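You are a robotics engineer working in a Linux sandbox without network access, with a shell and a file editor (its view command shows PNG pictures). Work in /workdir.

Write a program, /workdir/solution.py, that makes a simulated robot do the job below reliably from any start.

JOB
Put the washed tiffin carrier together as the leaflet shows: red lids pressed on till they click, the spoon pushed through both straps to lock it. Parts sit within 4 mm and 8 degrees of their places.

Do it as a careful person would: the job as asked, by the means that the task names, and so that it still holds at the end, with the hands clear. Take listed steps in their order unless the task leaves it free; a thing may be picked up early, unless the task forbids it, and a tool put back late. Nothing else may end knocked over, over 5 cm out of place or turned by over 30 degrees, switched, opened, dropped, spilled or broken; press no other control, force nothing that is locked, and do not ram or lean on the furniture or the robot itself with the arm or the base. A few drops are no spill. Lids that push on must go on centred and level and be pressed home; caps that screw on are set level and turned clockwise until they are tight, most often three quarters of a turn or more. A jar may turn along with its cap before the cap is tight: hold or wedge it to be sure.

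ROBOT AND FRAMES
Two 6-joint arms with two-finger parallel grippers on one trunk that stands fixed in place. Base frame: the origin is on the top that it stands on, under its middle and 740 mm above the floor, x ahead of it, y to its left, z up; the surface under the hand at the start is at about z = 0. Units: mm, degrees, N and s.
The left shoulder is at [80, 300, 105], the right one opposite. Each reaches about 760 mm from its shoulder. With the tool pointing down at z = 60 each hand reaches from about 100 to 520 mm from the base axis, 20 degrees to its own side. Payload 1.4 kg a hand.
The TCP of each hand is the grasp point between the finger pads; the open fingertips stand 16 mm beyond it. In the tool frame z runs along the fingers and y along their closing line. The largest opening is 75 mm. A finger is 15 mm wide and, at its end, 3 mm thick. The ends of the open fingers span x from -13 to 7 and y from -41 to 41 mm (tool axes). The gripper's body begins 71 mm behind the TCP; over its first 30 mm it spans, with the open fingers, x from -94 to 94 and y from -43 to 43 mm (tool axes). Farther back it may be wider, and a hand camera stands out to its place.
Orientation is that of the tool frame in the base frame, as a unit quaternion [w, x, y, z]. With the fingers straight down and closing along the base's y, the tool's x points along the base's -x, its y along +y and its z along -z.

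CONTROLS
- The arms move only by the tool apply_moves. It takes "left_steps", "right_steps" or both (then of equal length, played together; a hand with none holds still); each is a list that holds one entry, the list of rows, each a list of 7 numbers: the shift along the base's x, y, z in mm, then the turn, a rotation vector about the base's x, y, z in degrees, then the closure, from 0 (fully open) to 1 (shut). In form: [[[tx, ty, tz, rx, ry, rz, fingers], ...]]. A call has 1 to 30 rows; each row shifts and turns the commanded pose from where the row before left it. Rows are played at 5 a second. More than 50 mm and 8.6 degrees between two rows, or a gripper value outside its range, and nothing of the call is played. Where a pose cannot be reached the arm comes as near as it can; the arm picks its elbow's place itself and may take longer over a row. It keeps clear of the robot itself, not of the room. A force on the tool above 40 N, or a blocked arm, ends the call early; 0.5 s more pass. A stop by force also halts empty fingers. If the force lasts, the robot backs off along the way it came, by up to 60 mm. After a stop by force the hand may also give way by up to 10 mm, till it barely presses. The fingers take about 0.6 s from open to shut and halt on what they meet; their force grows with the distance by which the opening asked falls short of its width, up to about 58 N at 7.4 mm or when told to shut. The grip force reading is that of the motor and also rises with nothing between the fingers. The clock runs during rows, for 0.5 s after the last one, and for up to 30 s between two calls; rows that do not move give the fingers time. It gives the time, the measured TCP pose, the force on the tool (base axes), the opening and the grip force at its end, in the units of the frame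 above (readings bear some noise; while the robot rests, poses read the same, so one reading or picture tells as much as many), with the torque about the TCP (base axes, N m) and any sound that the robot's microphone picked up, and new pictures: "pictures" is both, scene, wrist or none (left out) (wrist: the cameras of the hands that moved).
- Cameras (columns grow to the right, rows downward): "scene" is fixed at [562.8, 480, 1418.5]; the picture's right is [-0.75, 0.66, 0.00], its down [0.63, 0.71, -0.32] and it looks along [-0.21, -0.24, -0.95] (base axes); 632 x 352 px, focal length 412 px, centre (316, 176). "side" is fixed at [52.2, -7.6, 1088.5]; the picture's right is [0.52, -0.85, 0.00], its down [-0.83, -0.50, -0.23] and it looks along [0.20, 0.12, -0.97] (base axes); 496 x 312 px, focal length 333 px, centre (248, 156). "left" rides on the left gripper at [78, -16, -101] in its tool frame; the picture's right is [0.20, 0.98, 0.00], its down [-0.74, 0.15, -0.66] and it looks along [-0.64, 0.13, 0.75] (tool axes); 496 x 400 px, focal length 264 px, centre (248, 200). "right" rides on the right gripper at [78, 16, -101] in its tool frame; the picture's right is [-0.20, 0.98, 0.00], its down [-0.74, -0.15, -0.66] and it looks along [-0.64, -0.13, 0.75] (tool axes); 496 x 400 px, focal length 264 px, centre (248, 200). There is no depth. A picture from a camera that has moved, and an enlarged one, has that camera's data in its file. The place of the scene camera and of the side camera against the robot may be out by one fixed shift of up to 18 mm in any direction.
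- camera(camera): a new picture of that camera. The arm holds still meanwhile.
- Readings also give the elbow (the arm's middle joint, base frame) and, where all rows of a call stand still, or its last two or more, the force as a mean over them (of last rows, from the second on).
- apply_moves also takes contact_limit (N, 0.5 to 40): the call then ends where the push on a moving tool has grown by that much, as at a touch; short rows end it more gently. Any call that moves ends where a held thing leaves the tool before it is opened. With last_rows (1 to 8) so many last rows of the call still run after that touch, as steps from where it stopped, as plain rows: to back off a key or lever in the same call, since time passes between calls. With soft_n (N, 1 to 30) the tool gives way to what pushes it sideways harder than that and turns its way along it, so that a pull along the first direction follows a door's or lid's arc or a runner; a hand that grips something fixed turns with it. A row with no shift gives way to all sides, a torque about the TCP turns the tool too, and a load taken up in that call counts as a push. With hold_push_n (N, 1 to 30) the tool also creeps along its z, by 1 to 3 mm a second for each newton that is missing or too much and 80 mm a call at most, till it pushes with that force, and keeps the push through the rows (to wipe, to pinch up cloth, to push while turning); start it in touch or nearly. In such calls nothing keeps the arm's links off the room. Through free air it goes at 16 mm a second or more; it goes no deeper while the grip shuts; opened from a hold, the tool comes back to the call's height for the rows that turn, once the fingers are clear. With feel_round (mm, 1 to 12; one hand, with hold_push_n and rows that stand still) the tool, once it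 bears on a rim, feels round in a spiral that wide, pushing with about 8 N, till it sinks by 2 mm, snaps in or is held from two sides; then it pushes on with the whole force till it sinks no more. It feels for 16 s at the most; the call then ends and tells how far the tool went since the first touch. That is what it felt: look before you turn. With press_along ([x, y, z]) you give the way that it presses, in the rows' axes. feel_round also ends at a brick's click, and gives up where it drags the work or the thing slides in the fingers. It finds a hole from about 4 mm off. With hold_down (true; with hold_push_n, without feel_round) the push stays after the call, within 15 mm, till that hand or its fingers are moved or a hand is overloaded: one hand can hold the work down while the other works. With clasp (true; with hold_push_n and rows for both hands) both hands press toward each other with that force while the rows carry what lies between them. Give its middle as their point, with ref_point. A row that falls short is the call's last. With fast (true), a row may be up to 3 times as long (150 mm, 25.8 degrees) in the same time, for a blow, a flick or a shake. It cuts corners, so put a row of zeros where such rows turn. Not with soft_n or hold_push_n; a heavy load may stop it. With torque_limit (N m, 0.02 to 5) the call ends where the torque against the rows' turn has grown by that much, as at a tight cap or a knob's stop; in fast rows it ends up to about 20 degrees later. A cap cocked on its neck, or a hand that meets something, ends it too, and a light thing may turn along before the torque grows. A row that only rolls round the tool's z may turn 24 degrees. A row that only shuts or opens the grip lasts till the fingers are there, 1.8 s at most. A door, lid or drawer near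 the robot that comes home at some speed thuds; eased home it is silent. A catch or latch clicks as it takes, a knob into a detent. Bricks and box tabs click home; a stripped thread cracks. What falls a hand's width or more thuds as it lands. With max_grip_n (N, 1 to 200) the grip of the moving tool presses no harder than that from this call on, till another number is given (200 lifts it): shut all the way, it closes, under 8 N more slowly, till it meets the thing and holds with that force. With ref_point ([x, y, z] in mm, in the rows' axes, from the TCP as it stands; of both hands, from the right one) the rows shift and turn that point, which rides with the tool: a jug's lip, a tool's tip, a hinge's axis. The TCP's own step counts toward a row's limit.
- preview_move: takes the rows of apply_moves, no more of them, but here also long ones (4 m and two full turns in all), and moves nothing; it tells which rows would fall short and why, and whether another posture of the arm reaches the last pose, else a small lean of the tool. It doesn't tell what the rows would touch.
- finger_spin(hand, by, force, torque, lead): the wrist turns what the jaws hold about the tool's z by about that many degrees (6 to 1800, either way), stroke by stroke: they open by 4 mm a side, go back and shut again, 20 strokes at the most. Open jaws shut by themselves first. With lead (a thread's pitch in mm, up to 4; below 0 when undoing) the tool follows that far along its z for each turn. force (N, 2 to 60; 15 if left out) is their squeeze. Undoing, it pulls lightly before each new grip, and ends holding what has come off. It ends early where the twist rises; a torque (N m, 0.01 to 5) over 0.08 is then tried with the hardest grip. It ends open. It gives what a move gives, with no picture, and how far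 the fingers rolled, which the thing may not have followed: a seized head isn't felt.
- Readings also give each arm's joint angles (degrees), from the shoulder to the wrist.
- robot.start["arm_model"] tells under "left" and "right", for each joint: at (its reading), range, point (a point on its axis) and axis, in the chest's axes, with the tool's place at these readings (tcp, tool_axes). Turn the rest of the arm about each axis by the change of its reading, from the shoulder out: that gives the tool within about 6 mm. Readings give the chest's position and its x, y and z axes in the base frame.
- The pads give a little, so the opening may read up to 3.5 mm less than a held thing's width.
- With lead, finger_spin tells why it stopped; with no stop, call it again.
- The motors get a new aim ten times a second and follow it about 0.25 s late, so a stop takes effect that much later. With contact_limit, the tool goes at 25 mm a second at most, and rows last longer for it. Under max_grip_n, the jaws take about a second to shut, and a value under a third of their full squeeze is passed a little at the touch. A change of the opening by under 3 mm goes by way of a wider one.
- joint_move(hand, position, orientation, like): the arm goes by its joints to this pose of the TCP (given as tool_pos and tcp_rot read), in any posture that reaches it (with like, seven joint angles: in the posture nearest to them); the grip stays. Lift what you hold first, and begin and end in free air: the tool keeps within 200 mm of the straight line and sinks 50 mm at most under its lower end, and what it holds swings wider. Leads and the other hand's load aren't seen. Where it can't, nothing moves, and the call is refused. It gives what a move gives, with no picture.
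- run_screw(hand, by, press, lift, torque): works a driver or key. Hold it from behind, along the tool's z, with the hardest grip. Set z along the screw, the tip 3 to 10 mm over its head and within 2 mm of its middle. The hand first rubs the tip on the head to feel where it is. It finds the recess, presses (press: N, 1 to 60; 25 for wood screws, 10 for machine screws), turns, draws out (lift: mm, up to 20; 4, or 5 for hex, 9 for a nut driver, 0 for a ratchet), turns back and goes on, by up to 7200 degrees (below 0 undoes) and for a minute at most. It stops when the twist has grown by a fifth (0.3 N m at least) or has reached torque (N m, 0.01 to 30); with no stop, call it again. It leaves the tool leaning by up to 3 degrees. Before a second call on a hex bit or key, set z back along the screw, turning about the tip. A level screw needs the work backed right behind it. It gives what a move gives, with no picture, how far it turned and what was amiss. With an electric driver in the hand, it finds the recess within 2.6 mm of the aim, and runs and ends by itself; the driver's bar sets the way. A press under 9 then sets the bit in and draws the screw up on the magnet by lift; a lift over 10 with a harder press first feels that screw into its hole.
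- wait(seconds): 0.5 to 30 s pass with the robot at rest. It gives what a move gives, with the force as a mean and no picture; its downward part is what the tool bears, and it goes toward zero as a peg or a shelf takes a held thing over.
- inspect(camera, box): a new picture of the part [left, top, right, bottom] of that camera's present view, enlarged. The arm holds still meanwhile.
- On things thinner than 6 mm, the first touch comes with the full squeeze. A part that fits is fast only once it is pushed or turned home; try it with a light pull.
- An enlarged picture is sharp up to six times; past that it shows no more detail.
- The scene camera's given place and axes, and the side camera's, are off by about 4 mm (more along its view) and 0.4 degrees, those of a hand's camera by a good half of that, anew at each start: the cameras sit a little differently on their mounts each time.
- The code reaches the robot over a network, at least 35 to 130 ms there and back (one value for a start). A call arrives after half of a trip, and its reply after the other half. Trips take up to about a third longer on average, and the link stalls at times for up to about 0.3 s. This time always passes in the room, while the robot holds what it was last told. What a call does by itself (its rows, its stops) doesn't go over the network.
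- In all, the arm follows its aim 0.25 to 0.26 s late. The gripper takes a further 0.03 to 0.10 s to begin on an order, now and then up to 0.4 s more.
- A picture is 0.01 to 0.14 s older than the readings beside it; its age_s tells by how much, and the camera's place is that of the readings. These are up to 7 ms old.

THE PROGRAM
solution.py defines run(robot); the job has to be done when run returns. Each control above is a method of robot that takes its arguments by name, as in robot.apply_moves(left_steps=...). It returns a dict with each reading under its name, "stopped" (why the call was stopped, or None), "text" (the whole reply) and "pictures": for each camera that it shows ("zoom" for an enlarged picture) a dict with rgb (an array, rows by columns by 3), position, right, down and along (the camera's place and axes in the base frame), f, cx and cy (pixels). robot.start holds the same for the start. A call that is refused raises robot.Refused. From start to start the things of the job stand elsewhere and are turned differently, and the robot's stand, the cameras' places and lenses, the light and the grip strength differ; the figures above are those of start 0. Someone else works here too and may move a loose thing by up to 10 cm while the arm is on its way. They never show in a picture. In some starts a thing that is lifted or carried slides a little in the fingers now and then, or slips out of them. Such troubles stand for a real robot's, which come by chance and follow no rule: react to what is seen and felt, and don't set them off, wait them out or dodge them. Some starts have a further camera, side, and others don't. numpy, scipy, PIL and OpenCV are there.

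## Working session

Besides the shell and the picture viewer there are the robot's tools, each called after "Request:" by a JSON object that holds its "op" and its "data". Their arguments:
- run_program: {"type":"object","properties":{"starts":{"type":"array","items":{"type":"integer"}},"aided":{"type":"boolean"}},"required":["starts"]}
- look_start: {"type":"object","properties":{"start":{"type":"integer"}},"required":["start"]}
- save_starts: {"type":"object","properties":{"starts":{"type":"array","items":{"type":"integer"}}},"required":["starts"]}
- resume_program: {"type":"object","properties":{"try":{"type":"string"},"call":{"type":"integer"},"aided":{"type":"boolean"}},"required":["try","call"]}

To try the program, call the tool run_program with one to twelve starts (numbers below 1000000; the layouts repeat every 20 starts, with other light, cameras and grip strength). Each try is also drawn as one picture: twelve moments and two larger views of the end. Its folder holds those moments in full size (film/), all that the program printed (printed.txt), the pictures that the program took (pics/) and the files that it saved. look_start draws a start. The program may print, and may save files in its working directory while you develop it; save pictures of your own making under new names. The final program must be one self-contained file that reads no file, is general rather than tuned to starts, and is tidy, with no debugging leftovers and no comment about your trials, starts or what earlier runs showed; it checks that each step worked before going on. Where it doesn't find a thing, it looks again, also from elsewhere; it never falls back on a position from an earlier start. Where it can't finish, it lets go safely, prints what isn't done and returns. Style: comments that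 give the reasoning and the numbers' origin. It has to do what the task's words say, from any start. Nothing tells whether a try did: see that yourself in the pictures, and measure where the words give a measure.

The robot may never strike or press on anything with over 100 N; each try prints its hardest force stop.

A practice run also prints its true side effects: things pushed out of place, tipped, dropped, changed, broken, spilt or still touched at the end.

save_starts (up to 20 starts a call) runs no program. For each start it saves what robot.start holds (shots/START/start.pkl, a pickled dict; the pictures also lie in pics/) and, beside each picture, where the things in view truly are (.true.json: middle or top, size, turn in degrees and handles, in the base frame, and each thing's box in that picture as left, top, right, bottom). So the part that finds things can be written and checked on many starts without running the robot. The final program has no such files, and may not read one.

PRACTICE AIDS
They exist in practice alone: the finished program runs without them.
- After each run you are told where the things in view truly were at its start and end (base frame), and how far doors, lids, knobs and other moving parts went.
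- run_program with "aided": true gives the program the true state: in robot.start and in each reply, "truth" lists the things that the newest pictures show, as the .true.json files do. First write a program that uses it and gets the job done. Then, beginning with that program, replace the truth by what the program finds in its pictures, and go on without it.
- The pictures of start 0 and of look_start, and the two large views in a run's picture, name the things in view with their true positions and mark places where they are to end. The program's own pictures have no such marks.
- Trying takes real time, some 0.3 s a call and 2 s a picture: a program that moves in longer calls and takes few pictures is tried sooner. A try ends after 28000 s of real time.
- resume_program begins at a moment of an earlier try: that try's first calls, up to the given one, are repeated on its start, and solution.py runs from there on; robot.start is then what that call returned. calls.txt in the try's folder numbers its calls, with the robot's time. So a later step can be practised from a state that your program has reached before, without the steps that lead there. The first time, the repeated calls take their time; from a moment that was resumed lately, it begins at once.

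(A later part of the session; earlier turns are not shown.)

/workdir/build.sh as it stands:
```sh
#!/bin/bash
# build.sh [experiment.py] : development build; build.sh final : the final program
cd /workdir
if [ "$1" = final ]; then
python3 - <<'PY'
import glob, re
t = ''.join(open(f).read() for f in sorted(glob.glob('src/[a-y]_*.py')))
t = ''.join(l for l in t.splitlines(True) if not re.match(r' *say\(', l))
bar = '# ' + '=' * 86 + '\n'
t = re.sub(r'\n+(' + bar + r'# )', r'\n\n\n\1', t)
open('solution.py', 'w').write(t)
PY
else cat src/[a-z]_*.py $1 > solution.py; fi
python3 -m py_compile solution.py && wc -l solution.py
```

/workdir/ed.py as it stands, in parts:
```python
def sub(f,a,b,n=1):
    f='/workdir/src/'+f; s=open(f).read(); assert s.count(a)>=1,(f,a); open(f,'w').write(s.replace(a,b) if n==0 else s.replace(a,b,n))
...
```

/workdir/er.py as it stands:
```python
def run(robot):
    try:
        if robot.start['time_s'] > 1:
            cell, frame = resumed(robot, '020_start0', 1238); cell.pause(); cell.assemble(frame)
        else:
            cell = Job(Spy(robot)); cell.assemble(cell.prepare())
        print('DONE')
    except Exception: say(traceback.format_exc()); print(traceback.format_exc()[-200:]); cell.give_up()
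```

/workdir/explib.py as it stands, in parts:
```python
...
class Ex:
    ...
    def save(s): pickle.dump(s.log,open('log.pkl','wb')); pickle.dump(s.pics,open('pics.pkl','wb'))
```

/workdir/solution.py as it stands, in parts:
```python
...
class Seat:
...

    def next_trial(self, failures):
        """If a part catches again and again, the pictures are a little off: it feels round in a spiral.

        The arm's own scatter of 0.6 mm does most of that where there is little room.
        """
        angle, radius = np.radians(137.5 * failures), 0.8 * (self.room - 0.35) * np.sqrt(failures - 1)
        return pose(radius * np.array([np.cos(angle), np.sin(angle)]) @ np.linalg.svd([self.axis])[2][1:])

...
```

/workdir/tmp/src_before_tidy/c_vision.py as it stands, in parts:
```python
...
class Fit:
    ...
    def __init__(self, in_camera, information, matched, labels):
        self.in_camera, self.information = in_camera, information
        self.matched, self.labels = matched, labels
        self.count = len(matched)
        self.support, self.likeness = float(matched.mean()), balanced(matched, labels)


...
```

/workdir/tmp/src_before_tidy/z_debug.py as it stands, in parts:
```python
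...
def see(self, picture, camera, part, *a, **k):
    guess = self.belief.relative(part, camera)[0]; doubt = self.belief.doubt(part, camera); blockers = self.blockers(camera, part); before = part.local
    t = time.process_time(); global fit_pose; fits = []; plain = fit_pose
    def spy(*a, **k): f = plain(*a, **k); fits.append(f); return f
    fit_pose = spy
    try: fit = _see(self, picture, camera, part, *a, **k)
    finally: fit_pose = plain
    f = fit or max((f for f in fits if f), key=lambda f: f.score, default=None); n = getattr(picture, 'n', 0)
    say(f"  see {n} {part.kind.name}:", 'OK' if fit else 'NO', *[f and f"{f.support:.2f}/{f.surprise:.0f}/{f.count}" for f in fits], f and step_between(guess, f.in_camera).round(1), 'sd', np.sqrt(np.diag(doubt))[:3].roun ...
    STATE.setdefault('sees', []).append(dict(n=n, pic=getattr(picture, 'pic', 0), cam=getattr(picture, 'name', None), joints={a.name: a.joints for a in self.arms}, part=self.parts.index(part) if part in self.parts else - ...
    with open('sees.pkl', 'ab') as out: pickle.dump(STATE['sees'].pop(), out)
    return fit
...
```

```bash
cd /workdir; export OMP_NUM_THREADS=1 PYTHONPATH=/workdir:$PYTHONPATH; sed -i 's/next_trial/next_offset/g' src/*.py; sed -i 's/\btrials\b/probes/g' src/d_tracking.py; python3 - <<'EOF'
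from ed import *
sub('c_vision.py', '''        self.matched, self.labels = matched, labels
        self.count = len(matched)
''', '''        self.labels, self.count = labels, len(matched)
''')
sub('z_debug.py', "matched=f and f.matched", "matched=None")
EOF
head -12 hz.py; ./build.sh final; python3 tmp/lint.py | head -5; grep -n "trial" solution.py; (time python3 mock.py 0 8) 2>&1 | tail -8
```

```text
# offline harness: from hz import *; cell = load('017_start0', 435)
import glob, pickle, os
_cwd = os.getcwd(); os.makedirs('/workdir/tmp/h', exist_ok=True); os.chdir('/workdir/tmp/h')
exec(''.join(open(f).read() for f in sorted(glob.glob('/workdir/src/[a-z]_*.py'))), globals())
os.chdir(_cwd)
def say(*a): print(*a)
class Fake:
    Refused = Exception; truth = None
    def __init__(s, n): s.start = pickle.load(open(f'/workdir/shots/{n % 20}/start.pkl', 'rb'))
def load(run, call, keep=False):
    cell = Job(Fake(int(run.split('start')[1])))
    restore(cell, pickle.load(open(f'/workdir/runs/{run}/state_{call:04d}.pkl', 'rb')))
2885 solution.py
unused def run
unused arg point distance 2124
unused arg shows_slips own_camera 2136
undefined []
100 # The arm's measures, read off robot.start["arm_model"] (mm and degrees).
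   move red lid left 0.0 [350. -40.   4.] 0.0 0
   move handle right 0.0 [370. -60.   4.] 60.0 0
   watch 32 1.3
8 DONE calls 931 pics 219 robot s 1185 cpu 56

real	1m55.284s
user	1m51.634s
sys	0m0.328s
```

```bash
cd /workdir; ./build.sh final; grep -c "say(" solution.py; tail -12 solution.py; ls runs | tail -3; cp solution.py tmp/solution_run038.py; python3 -c "
import importlib.util,time
t=time.time(); s=importlib.util.spec_from_file_location('s','solution.py'); m=importlib.util.module_from_spec(s); s.loader.exec_module(m); print('import ok', round(time.time()-t,1))"
```

```text
2885 solution.py
0
            with contextlib.suppress(Trouble):
                step()


def run(robot):
    job = Job(robot)
    try:
        job.assemble(job.prepare())
        print("The tiffin carrier is put together and locked.")
    except Exception as reason:  # whatever it is, the hands must not be left among the things
        job.give_up()
        print(f"Not done, because {reason}. Still to be put in: {', '.join(kind.name for kind in job.undone) or 'nothing'}.")
036_start99
037_start103
037_start107
import ok 1.2
```

Request:
{"op": "run_program", "data": {"starts": [120,121,122,123,124,128,129,133,135,136]}}

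```text
start 120: the program ran to its end; ended at 1539 s after 1251 calls; force stops 0; side effects: none; picture: runs/038_start120/film.png
truly, at the start (base frame, mm): tiffin frame middle [350.0, 150.0, 92.0], turned -90.0 degrees; two-well tin middle [290.0, 330.0, 28.0], turned -50.0 degrees; pickle pot middle [149.0, -2.0, 15.0], turned -73.0 degrees; pickle pot middle [112.0, -107.0, 15.0], turned 62.0 degrees; two-well tin middle [290.0, 490.0, 28.0], turned -50.0 degrees; pickle pot middle [374.0, -381.0, 15.0], turned -99.0 degrees; pickle pot middle [295.0, -219.0, 19.0], turned -90.0 degrees; deep grooved tin middle [450.0, 330.0, 33.0], turned -50.0 degrees; long divider middle [495.0, -180.0, 18.0], turned -90.0 degrees; short divider middle [445.0, -180.0, 18.0], turned -90.0 degrees; flat inner lid middle [468.0, -25.0, 11.0], turned -90.0 degrees; black-knobbed lid middle [450.0, 490.0, 15.0], turned -90.0 degrees; carrying handle middle [340.0, -287.0, 32.0], turned 0.0 degrees; locking spoon middle [235.0, -90.0, 14.0], turned -90.0 degrees; pickle pot lid middle [368.0, 15.0, 9.0], turned -90.0 degrees; pickle pot lid middle [309.0, -64.0, 9.0], turned 92.0 degrees
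truly, at the end (base frame, mm): tiffin frame middle [350.0, 149.0, 92.0], turned -91.0 degrees; two-well tin middle [350.0, 147.0, 124.0], turned -90.0 degrees; pickle pot middle [321.0, 147.0, 23.0], turned -82.0 degrees; pickle pot middle [381.0, 147.0, 23.0], turned 66.0 degrees; two-well tin middle [351.0, 148.0, 28.0], turned -90.0 degrees; pickle pot middle [320.0, 147.0, 119.0], turned 63.0 degrees; pickle pot middle [380.0, 147.0, 118.0], turned -12.0 degrees; deep grooved tin middle [349.0, 147.0, 76.0], turned -91.0 degrees; flat inner lid middle [351.0, 148.0, 87.0], turned -97.0 degrees; black-knobbed lid middle [350.0, 146.0, 152.0], turned -157.0 degrees; carrying handle middle [351.0, 149.0, 191.0], turned 89.0 degrees; locking spoon middle [349.0, 135.0, 167.0], turned -91.0 degrees; pickle pot lid middle [321.0, 147.0, 36.0], turned 59.0 degrees; pickle pot lid middle [381.0, 147.0, 36.0], turned 60.0 degrees; pickle pot lid middle [380.0, 147.0, 132.0], turned 59.0 degrees; pickle pot lid middle [320.0, 147.0, 132.0], turned -64.0 degrees
The tiffin carrier is put together and locked.

start 121: the program ran to its end; ended at 1656 s after 1390 calls; force stops 0; side effects: none; picture: runs/038_start121/film.png
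truly, at the start (base frame, mm): tiffin frame middle [350.0, 150.0, 92.0], turned -90.0 degrees; two-well tin middle [290.0, 330.0, 28.0], turned -50.0 degrees; pickle pot middle [246.0, 113.0, 15.0], turned 122.0 degrees; pickle pot middle [72.0, 89.0, 15.0], turned -161.0 degrees; two-well tin middle [290.0, 490.0, 28.0], turned -50.0 degrees; pickle pot middle [295.0, -141.0, 19.0], turned -90.0 degrees; pickle pot middle [212.0, -373.0, 15.0], turned 88.0 degrees; deep grooved tin middle [450.0, 330.0, 33.0], turned -50.0 degrees; long divider middle [495.0, -180.0, 18.0], turned -90.0 degrees; short divider middle [445.0, -180.0, 18.0], turned -90.0 degrees; flat inner lid middle [629.0, -222.0, 7.0], turned 123.0 degrees; black-knobbed lid middle [450.0, 490.0, 15.0], turned -90.0 degrees; carrying handle middle [340.0, -287.0, 32.0], turned 0.0 degrees; locking spoon middle [235.0, -90.0, 14.0], turned -90.0 degrees; pickle pot lid middle [368.0, 15.0, 9.0], turned -90.0 degrees; pickle pot lid middle [161.0, 118.0, 5.0], turned -108.0 degrees
truly, at the end (base frame, mm): tiffin frame middle [350.0, 150.0, 92.0], turned -90.0 degrees; two-well tin middle [352.0, 150.0, 124.0], turned -90.0 degrees; pickle pot middle [322.0, 148.0, 23.0], turned -76.0 degrees; pickle pot middle [382.0, 149.0, 23.0], turned 12.0 degrees; two-well tin middle [352.0, 150.0, 28.0], turned -90.0 degrees; pickle pot middle [382.0, 150.0, 119.0], turned -84.0 degrees; pickle pot middle [322.0, 151.0, 118.0], turned -73.0 degrees; deep grooved tin middle [352.0, 150.0, 76.0], turned -90.0 degrees; flat inner lid middle [353.0, 150.0, 87.0], turned -110.0 degrees; black-knobbed lid middle [352.0, 151.0, 152.0], turned -143.0 degrees; carrying handle middle [350.0, 151.0, 191.0],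 turned 90.0 degrees; locking spoon middle [351.0, 137.0, 167.0], turned -90.0 degrees; pickle pot lid middle [382.0, 149.0, 132.0], turned -120.0 degrees; pickle pot lid middle [322.0, 148.0, 36.0], turned -67.0 degrees; pickle pot lid middle [382.0, 149.0, 36.0], turned -73.0 degrees; pickle pot lid middle [322.0, 151.0, 132.0], turned -104.0 degrees
Amiss: the flat lid isn't where it was.
The tiffin carrier is put together and locked.

start 122: the program ran to its end; ended at 1598 s after 1221 calls; force stops 0; side effects: none; picture: runs/038_start122/film.png
truly, at the start (base frame, mm): tiffin frame middle [350.0, 150.0, 92.0], turned -90.0 degrees; two-well tin middle [290.0, 330.0, 28.0], turned -50.0 degrees; pickle pot middle [483.0, 186.0, 15.0], turned -3.0 degrees; pickle pot middle [237.0, 120.0, 15.0], turned -42.0 degrees; two-well tin middle [290.0, 490.0, 28.0], turned -50.0 degrees; pickle pot middle [377.0, -380.0, 15.0], turned -59.0 degrees; pickle pot middle [127.0, -93.0, 15.0], turned 102.0 degrees; deep grooved tin middle [450.0, 330.0, 33.0], turned -50.0 degrees; long divider middle [495.0, -180.0, 18.0], turned -90.0 degrees; short divider middle [445.0, -180.0, 18.0], turned -90.0 degrees; flat inner lid middle [468.0, -25.0, 11.0], turned -90.0 degrees; black-knobbed lid middle [450.0, 490.0, 15.0], turned -90.0 degrees; carrying handle middle [309.0, -263.0, 32.0], turned 21.0 degrees; locking spoon middle [235.0, -90.0, 14.0], turned -90.0 degrees; pickle pot lid middle [108.0, 79.0, 5.0], turned 47.0 degrees; pickle pot lid middle [340.0, 2.0, 9.0], turned 48.0 degrees
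truly, at the end (base frame, mm): tiffin frame middle [351.0, 150.0, 92.0], turned -90.0 degrees; two-well tin middle [352.0, 149.0, 124.0], turned -90.0 degrees; pickle pot middle [381.0, 148.0, 23.0], turned 5.0 degrees; pickle pot middle [323.0, 148.0, 23.0], turned 133.0 degrees; two-well tin middle [352.0, 149.0, 28.0], turned -90.0 degrees; pickle pot middle [322.0, 148.0, 118.0], turned 163.0 degrees; pickle pot middle [381.0, 147.0, 119.0], turned -108.0 degrees; deep grooved tin middle [352.0, 149.0, 76.0], turned -90.0 degrees; flat inner lid middle [353.0, 149.0, 87.0], turned -72.0 degrees; black-knobbed lid middle [352.0, 148.0, 152.0], turned -143.0 degrees; carrying handle middle [350.0, 150.0, 191.0], turned 90.0 degrees; locking spoon middle [350.0, 136.0, 167.0], turned -91.0 degrees; pickle pot lid middle [381.0, 148.0, 36.0], turned 103.0 degrees; pickle pot lid middle [323.0, 148.0, 36.0], turned 127.0 degrees; pickle pot lid middle [381.0, 148.0, 132.0], turned -86.0 degrees; pickle pot lid middle [322.0, 149.0, 132.0], turned 11.0 degrees
The tiffin carrier is put together and locked.

start 123: the program ran to its end; ended at 1847 s after 1448 calls; force stops 0; side effects: none; picture: runs/038_start123/film.png
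truly, at the start (base frame, mm): tiffin frame middle [229.0, 152.0, 92.0], turned 3.0 degrees; two-well tin middle [290.0, 330.0, 28.0], turned -50.0 degrees; pickle pot middle [579.0, -146.0, 15.0], turned -58.0 degrees; pickle pot middle [586.0, -272.0, 15.0], turned 15.0 degrees; two-well tin middle [290.0, 490.0, 28.0], turned -50.0 degrees; pickle pot middle [57.0, -89.0, 15.0], turned 162.0 degrees; pickle pot middle [494.0, -279.0, 19.0], turned 7.0 degrees; deep grooved tin middle [450.0, 330.0, 33.0], turned -50.0 degrees; long divider middle [495.0, -180.0, 18.0], turned -90.0 degrees; short divider middle [445.0, -180.0, 18.0], turned -90.0 degrees; flat inner lid middle [468.0, -25.0, 11.0], turned -90.0 degrees; black-knobbed lid middle [450.0, 490.0, 15.0], turned -90.0 degrees; carrying handle middle [336.0, -362.0, 28.0], turned 169.0 degrees; locking spoon middle [235.0, -90.0, 14.0], turned -90.0 degrees; pickle pot lid middle [475.0, 125.0, 5.0], turned 172.0 degrees; pickle pot lid middle [319.0, 24.0, 9.0], turned 104.0 degrees
truly, at the end (base frame, mm): tiffin frame middle [167.0, 134.0, 92.0], turned 5.0 degrees; two-well tin middle [166.0, 134.0, 124.0], turned -175.0 degrees; pickle pot middle [163.0, 165.0, 118.0], turned 43.0 degrees; pickle pot middle [168.0, 104.0, 119.0], turned -76.0 degrees; two-well tin middle [167.0, 134.0, 28.0], turned -174.0 degrees; pickle pot middle [169.0, 105.0, 23.0], turned -120.0 degrees; pickle pot middle [164.0, 164.0, 23.0], turned 96.0 degrees; deep grooved tin middle [166.0, 134.0, 76.0], turned -174.0 degrees; long divider middle [165.0, 134.0, 66.0], turned 6.0 degrees; short divider middle [166.0, 133.0, 66.0], turned -84.0 degrees; flat inner lid middle [165.0, 134.0, 87.0], turned -121.0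 degrees; black-knobbed lid middle [166.0, 134.0, 152.0], turned -157.0 degrees; carrying handle middle [336.0, -362.0, 28.0], turned 169.0 degrees; locking spoon middle [235.0, -90.0, 14.0], turned -90.0 degrees; pickle pot lid middle [168.0, 104.0, 132.0], turned 97.0 degrees; pickle pot lid middle [169.0, 105.0, 36.0], turned 83.0 degrees
Amiss: the fingers closed to 0.0 mm on the frame.
Amiss: the frame isn't where it was.
Amiss: the long divider has slid too far in the hand.
Amiss: the long divider sits badly in the hand.
Amiss: the long divider has slid too far in the hand.
Amiss: the long divider sits badly in the hand.
Amiss: no hand can bring the handle to its place.
Amiss: no hand can bring the handle to its place.
Amiss: no hand can bring the handle to its place.
Amiss: no hand can bring the handle to its place.
Amiss: no hand can bring the handle to its place.
Amiss: no hand can bring the handle to its place.
Amiss: no hand can bring the handle to its place.
Amiss: no hand can bring the handle to its place.
Amiss: no hand can bring the handle to its place.
Amiss: no hand can bring the handle to its place.
Amiss: no hand can bring the handle to its place.
Amiss: no hand can bring the handle to its place.
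Not done, because no hand can bring the handle to its place. Still to be put in: handle, spoon.

start 124: the program ran to its end; ended at 1539 s after 1189 calls; force stops 0; side effects: none; picture: runs/038_start124/film.png
truly, at the start (base frame, mm): tiffin frame middle [300.0, 0.0, 92.0], turned -90.0 degrees; two-well tin middle [240.0, 181.0, 28.0], turned -51.0 degrees; pickle pot middle [124.0, -17.0, 15.0], turned 125.0 degrees; pickle pot middle [258.0, -282.0, 19.0], turned -154.0 degrees; two-well tin middle [244.0, 341.0, 28.0], turned -51.0 degrees; pickle pot middle [544.0, -345.0, 15.0], turned 94.0 degrees; pickle pot middle [24.0, -173.0, 15.0], turned -139.0 degrees; deep grooved tin middle [400.0, 178.0, 33.0], turned -51.0 degrees; long divider middle [445.0, -330.0, 18.0], turned -90.0 degrees; short divider middle [395.0, -330.0, 18.0], turned -90.0 degrees; flat inner lid middle [418.0, -175.0, 11.0], turned -90.0 degrees; black-knobbed lid middle [404.0, 338.0, 15.0], turned -91.0 degrees; carrying handle middle [290.0, -437.0, 32.0], turned 0.0 degrees; locking spoon middle [185.0, -240.0, 14.0], turned -90.0 degrees; pickle pot lid middle [265.0, -121.0, 9.0], turned -69.0 degrees; pickle pot lid middle [318.0, -213.0, 9.0], turned -90.0 degrees
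truly, at the end (base frame, mm): tiffin frame middle [300.0, 0.0, 92.0], turned -90.0 degrees; two-well tin middle [300.0, 1.0, 28.0], turned -91.0 degrees; pickle pot middle [330.0, 2.0, 23.0], turned 71.0 degrees; pickle pot middle [272.0, 3.0, 23.0], turned -160.0 degrees; two-well tin middle [300.0, 2.0, 124.0], turned -92.0 degrees; pickle pot middle [330.0, 2.0, 119.0], turned 97.0 degrees; pickle pot middle [272.0, 2.0, 118.0], turned 45.0 degrees; deep grooved tin middle [301.0, 1.0, 76.0], turned -91.0 degrees; long divider middle [301.0, 2.0, 66.0], turned -91.0 degrees; short divider middle [301.0, 2.0, 66.0], turned 179.0 degrees; flat inner lid middle [302.0, 2.0, 87.0], turned -133.0 degrees; black-knobbed lid middle [301.0, 1.0, 152.0], turned -158.0 degrees; carrying handle middle [301.0, -1.0, 191.0], turned 90.0 degrees; locking spoon middle [299.0, -13.0, 167.0], turned -91.0 degrees; pickle pot lid middle [330.0, 2.0, 132.0], turned -136.0 degrees; pickle pot lid middle [271.0, 2.0, 132.0], turned 50.0 degrees
Amiss: the left hand was stopped: left hand out of reach, approached as far as the arm can.
Amiss: the fingers met something on their way to the pot.
The tiffin carrier is put together and locked.

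start 128: the program ran to its end; ended at 1635 s after 1326 calls; force stops 0; side effects: none; picture: runs/038_start128/film.png
truly, at the start (base frame, mm): tiffin frame middle [315.0, 132.0, 92.0], turned -91.0 degrees; two-well tin middle [290.0, 330.0, 28.0], turned -50.0 degrees; pickle pot middle [147.0, 191.0, 15.0], turned -38.0 degrees; pickle pot middle [330.0, -313.0, 19.0], turned 71.0 degrees; two-well tin middle [290.0, 490.0, 28.0], turned -50.0 degrees; pickle pot middle [109.0, 49.0, 15.0], turned 4.0 degrees; pickle pot middle [433.0, -293.0, 19.0], turned -48.0 degrees; deep grooved tin middle [450.0, 330.0, 33.0], turned -50.0 degrees; long divider middle [495.0, -200.0, 18.0], turned -90.0 degrees; short divider middle [445.0, -200.0, 18.0], turned -90.0 degrees; flat inner lid middle [468.0, -45.0, 11.0], turned -90.0 degrees; black-knobbed lid middle [450.0, 490.0, 15.0], turned -90.0 degrees; carrying handle middle [239.0, -371.0, 28.0], turned -174.0 degrees; locking spoon middle [235.0, -110.0, 14.0], turned -90.0 degrees; pickle pot lid middle [476.0, 113.0, 5.0], turned -109.0 degrees; pickle pot lid middle [193.0, 98.0, 5.0], turned 133.0 degrees
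truly, at the end (base frame, mm): tiffin frame middle [318.0, 131.0, 92.0], turned -92.0 degrees; two-well tin middle [318.0, 130.0, 124.0], turned -93.0 degrees; pickle pot middle [289.0, 131.0, 23.0], turned -34.0 degrees; pickle pot middle [289.0, 132.0, 118.0], turned 65.0 degrees; two-well tin middle [319.0, 131.0, 28.0], turned -92.0 degrees; pickle pot middle [348.0, 128.0, 23.0], turned 141.0 degrees; pickle pot middle [348.0, 129.0, 119.0], turned -55.0 degrees; deep grooved tin middle [319.0, 131.0, 76.0], turned -92.0 degrees; long divider middle [319.0, 131.0, 66.0], turned -93.0 degrees; short divider middle [319.0, 131.0, 66.0], turned -3.0 degrees; flat inner lid middle [320.0, 130.0, 87.0], turned -63.0 degrees; black-knobbed lid middle [319.0, 130.0, 152.0], turned -134.0 degrees; carrying handle middle [317.0, 130.0, 191.0], turned -91.0 degrees; locking spoon middle [318.0, 118.0, 167.0], turned -92.0 degrees; pickle pot lid middle [289.0, 131.0, 36.0], turned -117.0 degrees; pickle pot lid middle [348.0, 128.0, 36.0], turned 112.0 degrees
The tiffin carrier is put together and locked.

start 129: the program ran to its end; ended at 1540 s after 1259 calls; force stops 0; side effects: none; picture: runs/038_start129/film.png
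truly, at the start (base frame, mm): tiffin frame middle [300.0, 0.0, 92.0], turned -90.0 degrees; two-well tin middle [240.0, 180.0, 28.0], turned -50.0 degrees; pickle pot middle [325.0, -362.0, 19.0], turned -53.0 degrees; pickle pot middle [-15.0, -117.0, 15.0], turned -119.0 degrees; two-well tin middle [240.0, 340.0, 28.0], turned -50.0 degrees; pickle pot middle [252.0, -233.0, 19.0], turned -10.0 degrees; pickle pot middle [240.0, -442.0, 19.0], turned 11.0 degrees; deep grooved tin middle [400.0, 180.0, 33.0], turned -50.0 degrees; long divider middle [445.0, -330.0, 18.0], turned -90.0 degrees; short divider middle [395.0, -330.0, 18.0], turned -90.0 degrees; flat inner lid middle [418.0, -175.0, 11.0], turned -90.0 degrees; black-knobbed lid middle [400.0, 340.0, 15.0], turned -90.0 degrees; carrying handle middle [369.0, -424.0, 32.0], turned 179.0 degrees; locking spoon middle [185.0, -240.0, 14.0], turned -90.0 degrees; pickle pot lid middle [423.0, 37.0, 5.0], turned -111.0 degrees; pickle pot lid middle [607.0, -322.0, 5.0], turned 73.0 degrees
truly, at the end (base frame, mm): tiffin frame middle [298.0, -8.0, 92.0], turned -90.0 degrees; two-well tin middle [299.0, -7.0, 28.0], turned -90.0 degrees; pickle pot middle [329.0, -6.0, 23.0], turned -45.0 degrees; pickle pot middle [270.0, -8.0, 23.0], turned -126.0 degrees; two-well tin middle [299.0, -6.0, 124.0], turned -91.0 degrees; pickle pot middle [328.0, -8.0, 119.0], turned -79.0 degrees; pickle pot middle [269.0, -6.0, 118.0], turned 28.0 degrees; deep grooved tin middle [299.0, -7.0, 76.0], turned -90.0 degrees; long divider middle [299.0, -7.0, 66.0], turned -90.0 degrees; short divider middle [298.0, -7.0, 66.0], turned -180.0 degrees; flat inner lid middle [299.0, -5.0, 87.0], turned -122.0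 degrees; black-knobbed lid middle [300.0, -7.0, 152.0], turned -180.0 degrees; carrying handle middle [299.0, -9.0, 191.0], turned -90.0 degrees; locking spoon middle [297.0, 4.0, 167.0], turned 91.0 degrees; pickle pot lid middle [329.0, -6.0, 36.0], turned 31.0 degrees; pickle pot lid middle [328.0, -8.0, 132.0], turned 134.0 degrees
The tiffin carrier is put together and locked.

start 133: the program ran to its end; ended at 1522 s after 1249 calls; force stops 0; side effects: none; picture: runs/038_start133/film.png
truly, at the start (base frame, mm): tiffin frame middle [350.0, 150.0, 92.0], turned -90.0 degrees; two-well tin middle [290.0, 330.0, 28.0], turned -50.0 degrees; pickle pot middle [318.0, -228.0, 19.0], turned 66.0 degrees; pickle pot middle [456.0, -279.0, 19.0], turned -14.0 degrees; two-well tin middle [290.0, 490.0, 28.0], turned -50.0 degrees; pickle pot middle [102.0, -139.0, 15.0], turned -89.0 degrees; pickle pot middle [294.0, -368.0, 15.0], turned -177.0 degrees; deep grooved tin middle [450.0, 330.0, 33.0], turned -50.0 degrees; long divider middle [495.0, -180.0, 18.0], turned -90.0 degrees; short divider middle [445.0, -180.0, 18.0], turned -90.0 degrees; flat inner lid middle [468.0, -25.0, 11.0], turned -90.0 degrees; black-knobbed lid middle [450.0, 490.0, 15.0], turned -90.0 degrees; carrying handle middle [340.0, -287.0, 32.0], turned 0.0 degrees; locking spoon middle [235.0, -90.0, 14.0], turned -90.0 degrees; pickle pot lid middle [337.0, -80.0, 9.0], turned 46.0 degrees; pickle pot lid middle [599.0, -136.0, 5.0], turned 174.0 degrees
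truly, at the end (base frame, mm): tiffin frame middle [351.0, 150.0, 92.0], turned -90.0 degrees; two-well tin middle [352.0, 149.0, 124.0], turned -90.0 degrees; pickle pot middle [382.0, 148.0, 119.0], turned 120.0 degrees; pickle pot middle [322.0, 148.0, 118.0], turned -21.0 degrees; two-well tin middle [352.0, 149.0, 28.0], turned -90.0 degrees; pickle pot middle [381.0, 148.0, 23.0], turned 48.0 degrees; pickle pot middle [322.0, 149.0, 23.0], turned 106.0 degrees; deep grooved tin middle [352.0, 149.0, 76.0], turned -90.0 degrees; long divider middle [352.0, 150.0, 66.0], turned -90.0 degrees; short divider middle [352.0, 149.0, 66.0], turned 0.0 degrees; flat inner lid middle [353.0, 149.0, 87.0], turned 11.0 degrees; black-knobbed lid middle [352.0, 149.0, 152.0], turned -144.0 degrees; carrying handle middle [351.0, 151.0, 191.0], turned 89.0 degrees; locking spoon middle [350.0, 137.0, 167.0], turned -90.0 degrees; pickle pot lid middle [382.0, 148.0, 132.0], turned 111.0 degrees; pickle pot lid middle [322.0, 148.0, 132.0], turned -109.0 degrees
The tiffin carrier is put together and locked.

start 135: the program ran to its end; ended at 1719 s after 1413 calls; force stops 0; side effects: none; picture: runs/038_start135/film.png
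truly, at the start (base frame, mm): tiffin frame middle [350.0, 150.0, 92.0], turned -90.0 degrees; two-well tin middle [290.0, 330.0, 28.0], turned -50.0 degrees; pickle pot middle [253.0, 88.0, 15.0], turned 92.0 degrees; pickle pot middle [466.0, 138.0, 15.0], turned 67.0 degrees; two-well tin middle [290.0, 490.0, 28.0], turned -50.0 degrees; pickle pot middle [306.0, -159.0, 19.0], turned 179.0 degrees; pickle pot middle [138.0, 85.0, 15.0], turned 51.0 degrees; deep grooved tin middle [450.0, 330.0, 33.0], turned -50.0 degrees; long divider middle [495.0, -180.0, 18.0], turned -90.0 degrees; short divider middle [445.0, -180.0, 18.0], turned -90.0 degrees; flat inner lid middle [468.0, -25.0, 11.0], turned -90.0 degrees; black-knobbed lid middle [450.0, 490.0, 15.0], turned -90.0 degrees; carrying handle middle [286.0, -265.0, 32.0], turned -160.0 degrees; locking spoon middle [235.0, -90.0, 14.0], turned -90.0 degrees; pickle pot lid middle [134.0, 204.0, 5.0], turned 47.0 degrees; pickle pot lid middle [613.0, -150.0, 5.0], turned -39.0 degrees
truly, at the end (base frame, mm): tiffin frame middle [380.0, 159.0, 92.0], turned -89.0 degrees; two-well tin middle [381.0, 157.0, 124.0], turned -90.0 degrees; pickle pot middle [351.0, 157.0, 118.0], turned -156.0 degrees; pickle pot middle [410.0, 157.0, 23.0], turned 73.0 degrees; two-well tin middle [381.0, 158.0, 28.0], turned -90.0 degrees; pickle pot middle [411.0, 157.0, 119.0], turned -68.0 degrees; pickle pot middle [351.0, 157.0, 23.0], turned 58.0 degrees; deep grooved tin middle [381.0, 158.0, 76.0], turned -89.0 degrees; long divider middle [380.0, 159.0, 66.0], turned -89.0 degrees; short divider middle [381.0, 158.0, 66.0], turned 1.0 degrees; flat inner lid middle [382.0, 158.0, 87.0], turned 24.0 degrees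; black-knobbed lid middle [381.0, 157.0, 152.0], turned -144.0 degrees; carrying handle middle [380.0, 157.0, 191.0], turned -90.0 degrees; locking spoon middle [379.0, 145.0, 167.0], turned -89.0 degrees; pickle pot lid middle [351.0, 157.0, 36.0], turned -18.0 degrees; pickle pot lid middle [411.0, 157.0, 132.0], turned 148.0 degrees
The tiffin carrier is put together and locked.

start 136: the program ran to its end; ended at 1494 s after 1226 calls; force stops 0; side effects: none; picture: runs/038_start136/film.png
truly, at the start (base frame, mm): tiffin frame middle [300.0, 0.0, 92.0], turned -90.0 degrees; two-well tin middle [240.0, 180.0, 28.0], turned -50.0 degrees; pickle pot middle [12.0, -161.0, 15.0], turned -106.0 degrees; pickle pot middle [615.0, -311.0, 15.0], turned -67.0 degrees; two-well tin middle [215.0, 368.0, 29.0], turned 84.0 degrees; pickle pot middle [246.0, -329.0, 19.0], turned 64.0 degrees; pickle pot middle [347.0, -302.0, 19.0], turned 173.0 degrees; deep grooved tin middle [400.0, 180.0, 33.0], turned -50.0 degrees; long divider middle [445.0, -330.0, 18.0], turned -90.0 degrees; short divider middle [395.0, -330.0, 18.0], turned -90.0 degrees; flat inner lid middle [418.0, -175.0, 11.0], turned -90.0 degrees; black-knobbed lid middle [400.0, 340.0, 15.0], turned -90.0 degrees; carrying handle middle [290.0, -437.0, 32.0], turned 0.0 degrees; locking spoon middle [185.0, -240.0, 14.0], turned -90.0 degrees; pickle pot lid middle [429.0, -51.0, 5.0], turned 165.0 degrees; pickle pot lid middle [441.0, 41.0, 5.0], turned -2.0 degrees
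truly, at the end (base frame, mm): tiffin frame middle [300.0, 0.0, 92.0], turned -90.0 degrees; two-well tin middle [300.0, 0.0, 124.0], turned -91.0 degrees; pickle pot middle [271.0, 1.0, 118.0], turned 90.0 degrees; pickle pot middle [329.0, -2.0, 119.0], turned -57.0 degrees; two-well tin middle [301.0, 0.0, 28.0], turned -90.0 degrees; pickle pot middle [271.0, 0.0, 23.0], turned 33.0 degrees; pickle pot middle [331.0, -1.0, 23.0], turned 179.0 degrees; deep grooved tin middle [301.0, 0.0, 76.0], turned -91.0 degrees; flat inner lid middle [302.0, 1.0, 87.0], turned -121.0 degrees; black-knobbed lid middle [301.0, -1.0, 152.0], turned -144.0 degrees; carrying handle middle [300.0, -1.0, 191.0], turned 90.0 degrees; locking spoon middle [300.0, 12.0, 167.0], turned 91.0 degrees; pickle pot lid middle [271.0, 0.0, 36.0], turned 76.0 degrees; pickle pot lid middle [329.0, -2.0, 132.0], turned 86.0 degrees; pickle pot lid middle [331.0, -1.0, 36.0], turned -172.0 degrees; pickle pot lid middle [271.0, 0.0, 132.0], turned 115.0 degrees
Amiss: the pot isn't where it was.
The tiffin carrier is put together and locked.
```

View /workdir/runs/038_start123/film.png

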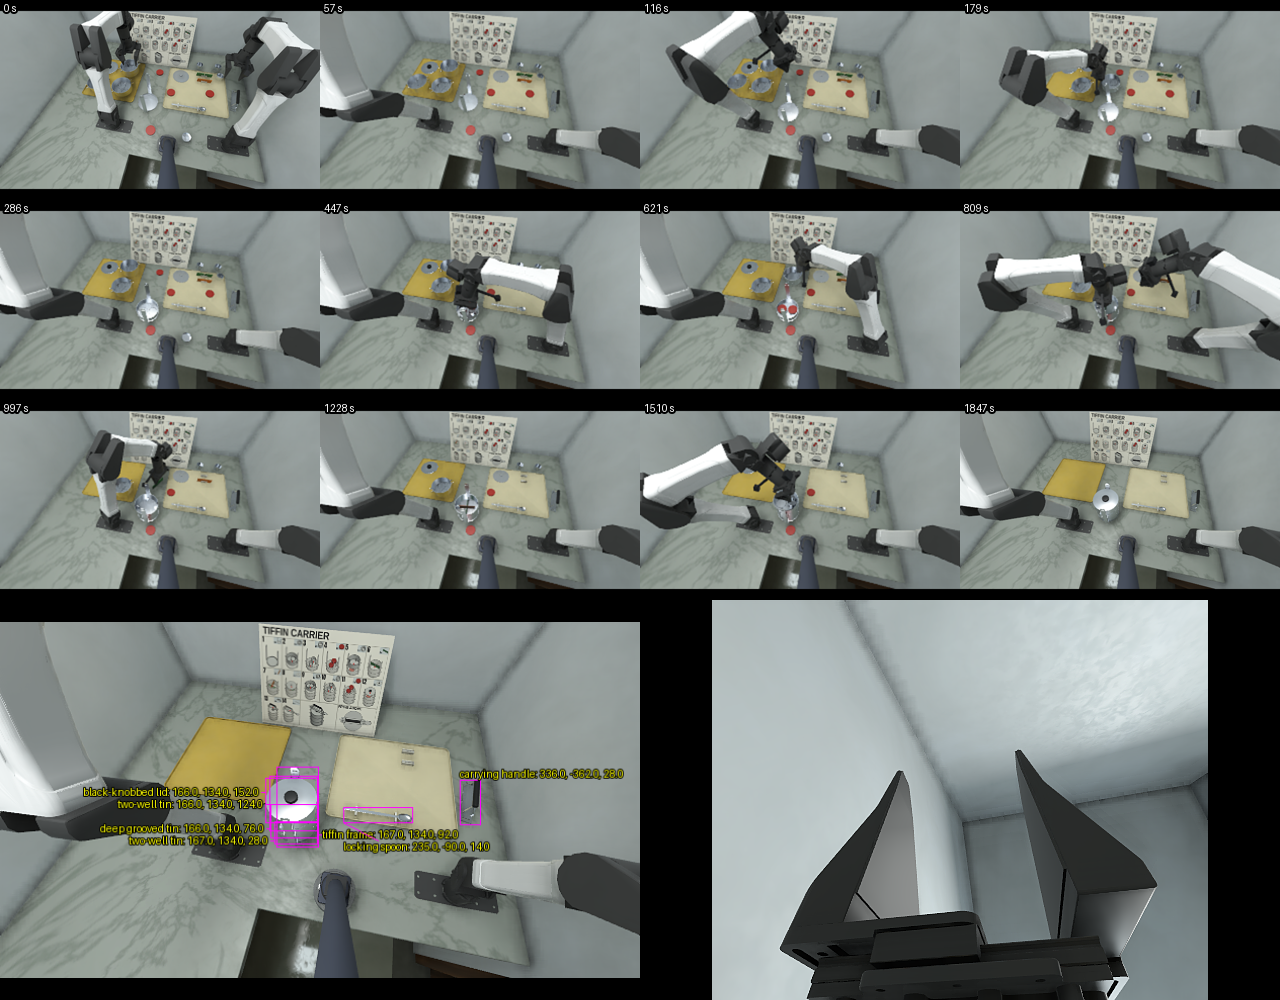

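```bash
cd /workdir; ls runs/038_start123 runs/038_start123/film; sed -n 1,140p runs/038_start123/calls.txt | cut -c1-150 | head -150; ls runs/038_start123/pics | head -80 | tr '\n' ' '
```

```text
runs/038_start123:
calls.txt
film
film.png
pics
printed.txt
solution.py

runs/038_start123/film:
00_0s.png
01_57s.png
02_116s.png
03_179s.png
04_286s.png
05_447s.png
06_621s.png
07_809s.png
08_997s.png
09_1228s.png
10_1510s.png
11_1847s.png
1 4.8 s apply_moves
2 9.4 s apply_moves
3 9.6 s camera
4 9.6 s inspect
5 9.7 s inspect
6 9.8 s inspect
7 9.9 s inspect
8 9.9 s inspect
9 10.0 s inspect
10 10.1 s inspect
11 10.2 s inspect
12 10.3 s inspect
13 25.0 s apply_moves
14 28.1 s apply_moves
15 28.2 s camera
16 28.3 s inspect
17 28.3 s inspect
18 28.4 s inspect
19 28.5 s inspect
20 28.6 s inspect
21 28.6 s inspect
22 28.7 s inspect
23 28.9 s inspect
24 29.0 s inspect
25 33.0 s apply_moves
26 35.5 s apply_moves
27 36.6 s wait
28 36.6 s camera
29 39.9 s apply_moves
30 41.0 s wait
31 41.1 s camera
32 46.7 s apply_moves
33 47.8 s wait
34 48.0 s camera
35 50.2 s apply_moves
36 51.3 s wait
37 51.4 s camera
38 56.6 s apply_moves
39 60.6 s apply_moves
40 61.7 s wait
41 61.7 s camera
42 64.3 s apply_moves
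43 65.3 s wait
44 65.4 s camera
45 68.2 s apply_moves
46 69.3 s wait
47 69.4 s camera
48 73.7 s apply_moves
49 74.8 s wait
50 74.8 s camera
51 92.0 s apply_moves
52 96.6 s apply_moves
53 97.7 s wait
54 97.8 s camera
55 99.7 s apply_moves
56 101.5 s apply_moves
57 102.5 s wait
58 102.6 s camera
59 103.5 s apply_moves
60 104.6 s apply_moves
61 105.6 s apply_moves
62 106.7 s wait
63 106.8 s camera
64 108.0 s apply_moves
65 109.2 s apply_moves
66 110.3 s apply_moves
67 111.1 s apply_moves
68 112.3 s apply_moves
69 113.5 s apply_moves
70 114.7 s apply_moves
71 116.0 s apply_moves
72 128.5 s apply_moves
73 129.5 s apply_moves
74 130.6 s wait
75 130.7 s camera
76 132.3 s apply_moves
77 133.5 s apply_moves
78 137.7 s apply_moves
79 137.8 s camera
80 137.9 s inspect
81 138.0 s inspect
82 145.1 s apply_moves
83 146.2 s apply_moves
84 147.3 s wait
85 147.4 s camera
86 148.5 s apply_moves
87 149.6 s apply_moves
88 150.7 s apply_moves
89 151.7 s apply_moves
90 152.8 s wait
91 152.9 s camera
92 154.0 s apply_moves
93 154.8 s apply_moves
94 155.5 s apply_moves
95 156.3 s apply_moves
96 157.4 s apply_moves
97 158.4 s apply_moves
98 159.2 s apply_moves
99 160.4 s apply_moves
100 161.8 s apply_moves
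101 163.2 s apply_moves
102 164.2 s wait
103 164.3 s camera
104 170.3 s apply_moves
105 171.3 s wait
106 171.4 s camera
107 172.4 s apply_moves
108 173.2 s apply_moves
109 174.5 s apply_moves
110 175.8 s apply_moves
111 177.2 s apply_moves
112 178.2 s wait
113 178.3 s camera
114 179.3 s apply_moves
115 180.1 s apply_moves
116 180.8 s apply_moves
117 181.6 s apply_moves
118 182.4 s apply_moves
119 183.2 s apply_moves
120 185.2 s apply_moves
121 186.6 s apply_moves
122 188.0 s apply_moves
123 189.1 s wait
124 189.2 s camera
125 193.9 s apply_moves
126 198.9 s apply_moves
127 200.3 s apply_moves
128 201.3 s wait
129 201.4 s camera
130 202.4 s apply_moves
131 203.2 s apply_moves
132 204.2 s apply_moves
133 205.5 s apply_moves
134 206.5 s apply_moves
135 207.6 s wait
136 207.7 s camera
137 209.0 s apply_moves
138 210.0 s apply_moves
139 211.2 s apply_moves
140 212.7 s apply_moves
000_left.json 000_left.png 000_right.json 000_right.png 000_scene.json 000_scene.png 000_side.json 000_side.png 004_scene.json 004_scene.png 005_zoom.json 005_zoom.png 006_zoom.json 006_zoom.png 007_zoom.json 007_zoom.png 008_zoom.json 008_zoom.png 009_zoom.json 009_zoom.png 010_zoom.json 010_zoom.png 011_zoom.json 011_zoom.png 012_zoom.json 012_zoom.png 013_zoom.json 013_zoom.png 017_scene.json 017_scene.png 018_zoom.json 018_zoom.png 019_zoom.json 019_zoom.png 020_zoom.json 020_zoom.png 021_zoom.json 021_zoom.png 022_zoom.json 022_zoom.png 023_zoom.json 023_zoom.png 024_zoom.json 024_zoom.png 025_zoom.json 025_zoom.png 026_zoom.json 026_zoom.png 031_left.json 031_left.png 035_left.json 035_left.png 039_left.json 039_left.png 042_left.json 042_left.png 048_right.json 048_right.png 051_right.json 051_right.png 055_right.json 055_right.png 059_right.json 059_right.png 065_left.json 065_left.png 069_left.json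 069_left.png 075_left.json 075_left.png 090_left.json 090_left.png 095_scene.json 095_scene.png 096_zoom.json 096_zoom.png 097_zoom.json 097_zoom.png 1004_right.json 1004_right.png 
```

```bash
cd /workdir; python3 - <<'EOF'
from PIL import Image, ImageDraw
import glob, os
fs = sorted(glob.glob('runs/038_start123/pics/*.png'), key=lambda f: int(os.path.basename(f).split('_')[0]))
fs = [f for f in fs if 55 <= int(os.path.basename(f).split('_')[0]) <= 165][:16]
W, H = 372, 300
im = Image.new('RGB', (4*W, 4*H))
for k, f in enumerate(fs):
    a = Image.open(f).convert('RGB'); a.thumbnail((W, H)); ImageDraw.Draw(a).text((4, 4), os.path.basename(f), fill=(255, 255, 0)); im.paste(a, (k % 4 * W, k // 4 * H))
im.save('tmp/a.png')
EOF
cat hz.py | sed -n 12,40p; cat mkres.sh
```

```text
    restore(cell, pickle.load(open(f'/workdir/runs/{run}/state_{call:04d}.pkl', 'rb')))
    if not keep:
        for a in cell.arms: a.links.set_joints(REST)
    return cell
def part_of(cell, kind, k=0): return [p for p in cell.parts if p.kind is kind][k]
def sees(run):
    f = open(f'/workdir/runs/{run}/sees.pkl', 'rb'); R = []
    while True:
        try: R.append(pickle.load(f))
        except EOFError: return R
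def goto(cell, run, n, R={}):
    """set the arms as at picture n; returns picture, arm"""
    R[run] = R.get(run) or sees(run); r = next(r for r in R[run] if r['n'] == n)
    files = [p for p in sorted(glob.glob(f'/workdir/runs/{run}/pics/*.png'), key=lambda p: int(os.path.basename(p).split('_')[0])) if not os.path.basename(p).startswith('000')]
    for a in cell.arms:
        moved = norm((r['joints'][a.name] - a.joints) * MM_PER_DEGREE)
        if moved > 1.5: a.links.set_joints(r["joints"][a.name]); cell.belief.fade(a.tool, np.exp(-(moved + 20) / 300), WOBBLE * np.interp(180 - lean_of(a.links.pose), (35, 60), (1, 3.5)))
        a.links.set_joints(r['joints'][a.name])
    p = Picture(dict(rgb=cv2.imread(files[r['pic'] - 1])[..., ::-1], f=r['f'], cx=r['centre'][0] + .5, cy=r['centre'][1] + .5, position=(0, 0, 0), right=(1, 0, 0), down=(0, 1, 0), along=(0, 0, 1))); p.n = n
    return p, next(a for a in cell.arms if a.name == r['cam'])
def draw(cell, p, arm, parts, box=None, s=4, g=1.0):
    x0, y0, x1, y1 = box or (0, 0, p.width, p.height)
    im = cv2.resize(p.rgb[y0:y1, x0:x1, ::-1], None, fx=s, fy=s, interpolation=cv2.INTER_CUBIC); im = (255 * (im / 255.) ** g).astype(np.uint8)
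    for k, part in enumerate(parts):
        for q in Outline(p, part.shape, cell.belief.relative(part, arm.camera)[0], cell.blockers(arm.camera, part)).pixels:
            cv2.circle(im, tuple((((q + .5 - (x0, y0)) * s - .5) * 16).round().astype(int).tolist()), 14, [(0, 255, 0), (255, 128, 0), (0, 0, 255), (255, 0, 255), (0, 255, 255)][k % 5], -1, cv2.LINE_AA, 4)
    return im
def show(ims, c=2):
    from mont import mont
#!/bin/bash
# mkres.sh RUN CALL ['code'] : build solution.py that does a full run, or resumes from that saved state when time_s > 1
cat > /workdir/er.py <<EOF
def run(robot):
    try:
        if robot.start['time_s'] > 1:
            cell, frame = resumed(robot, '$1', $2); cell.pause(); ${3:-cell.assemble(frame)}
        else:
            cell = Job(Spy(robot)); cell.assemble(cell.prepare())
        print('DONE')
    except Exception: say(traceback.format_exc()); print(traceback.format_exc()[-200:]); cell.give_up()
EOF
/workdir/build.sh er.py
```

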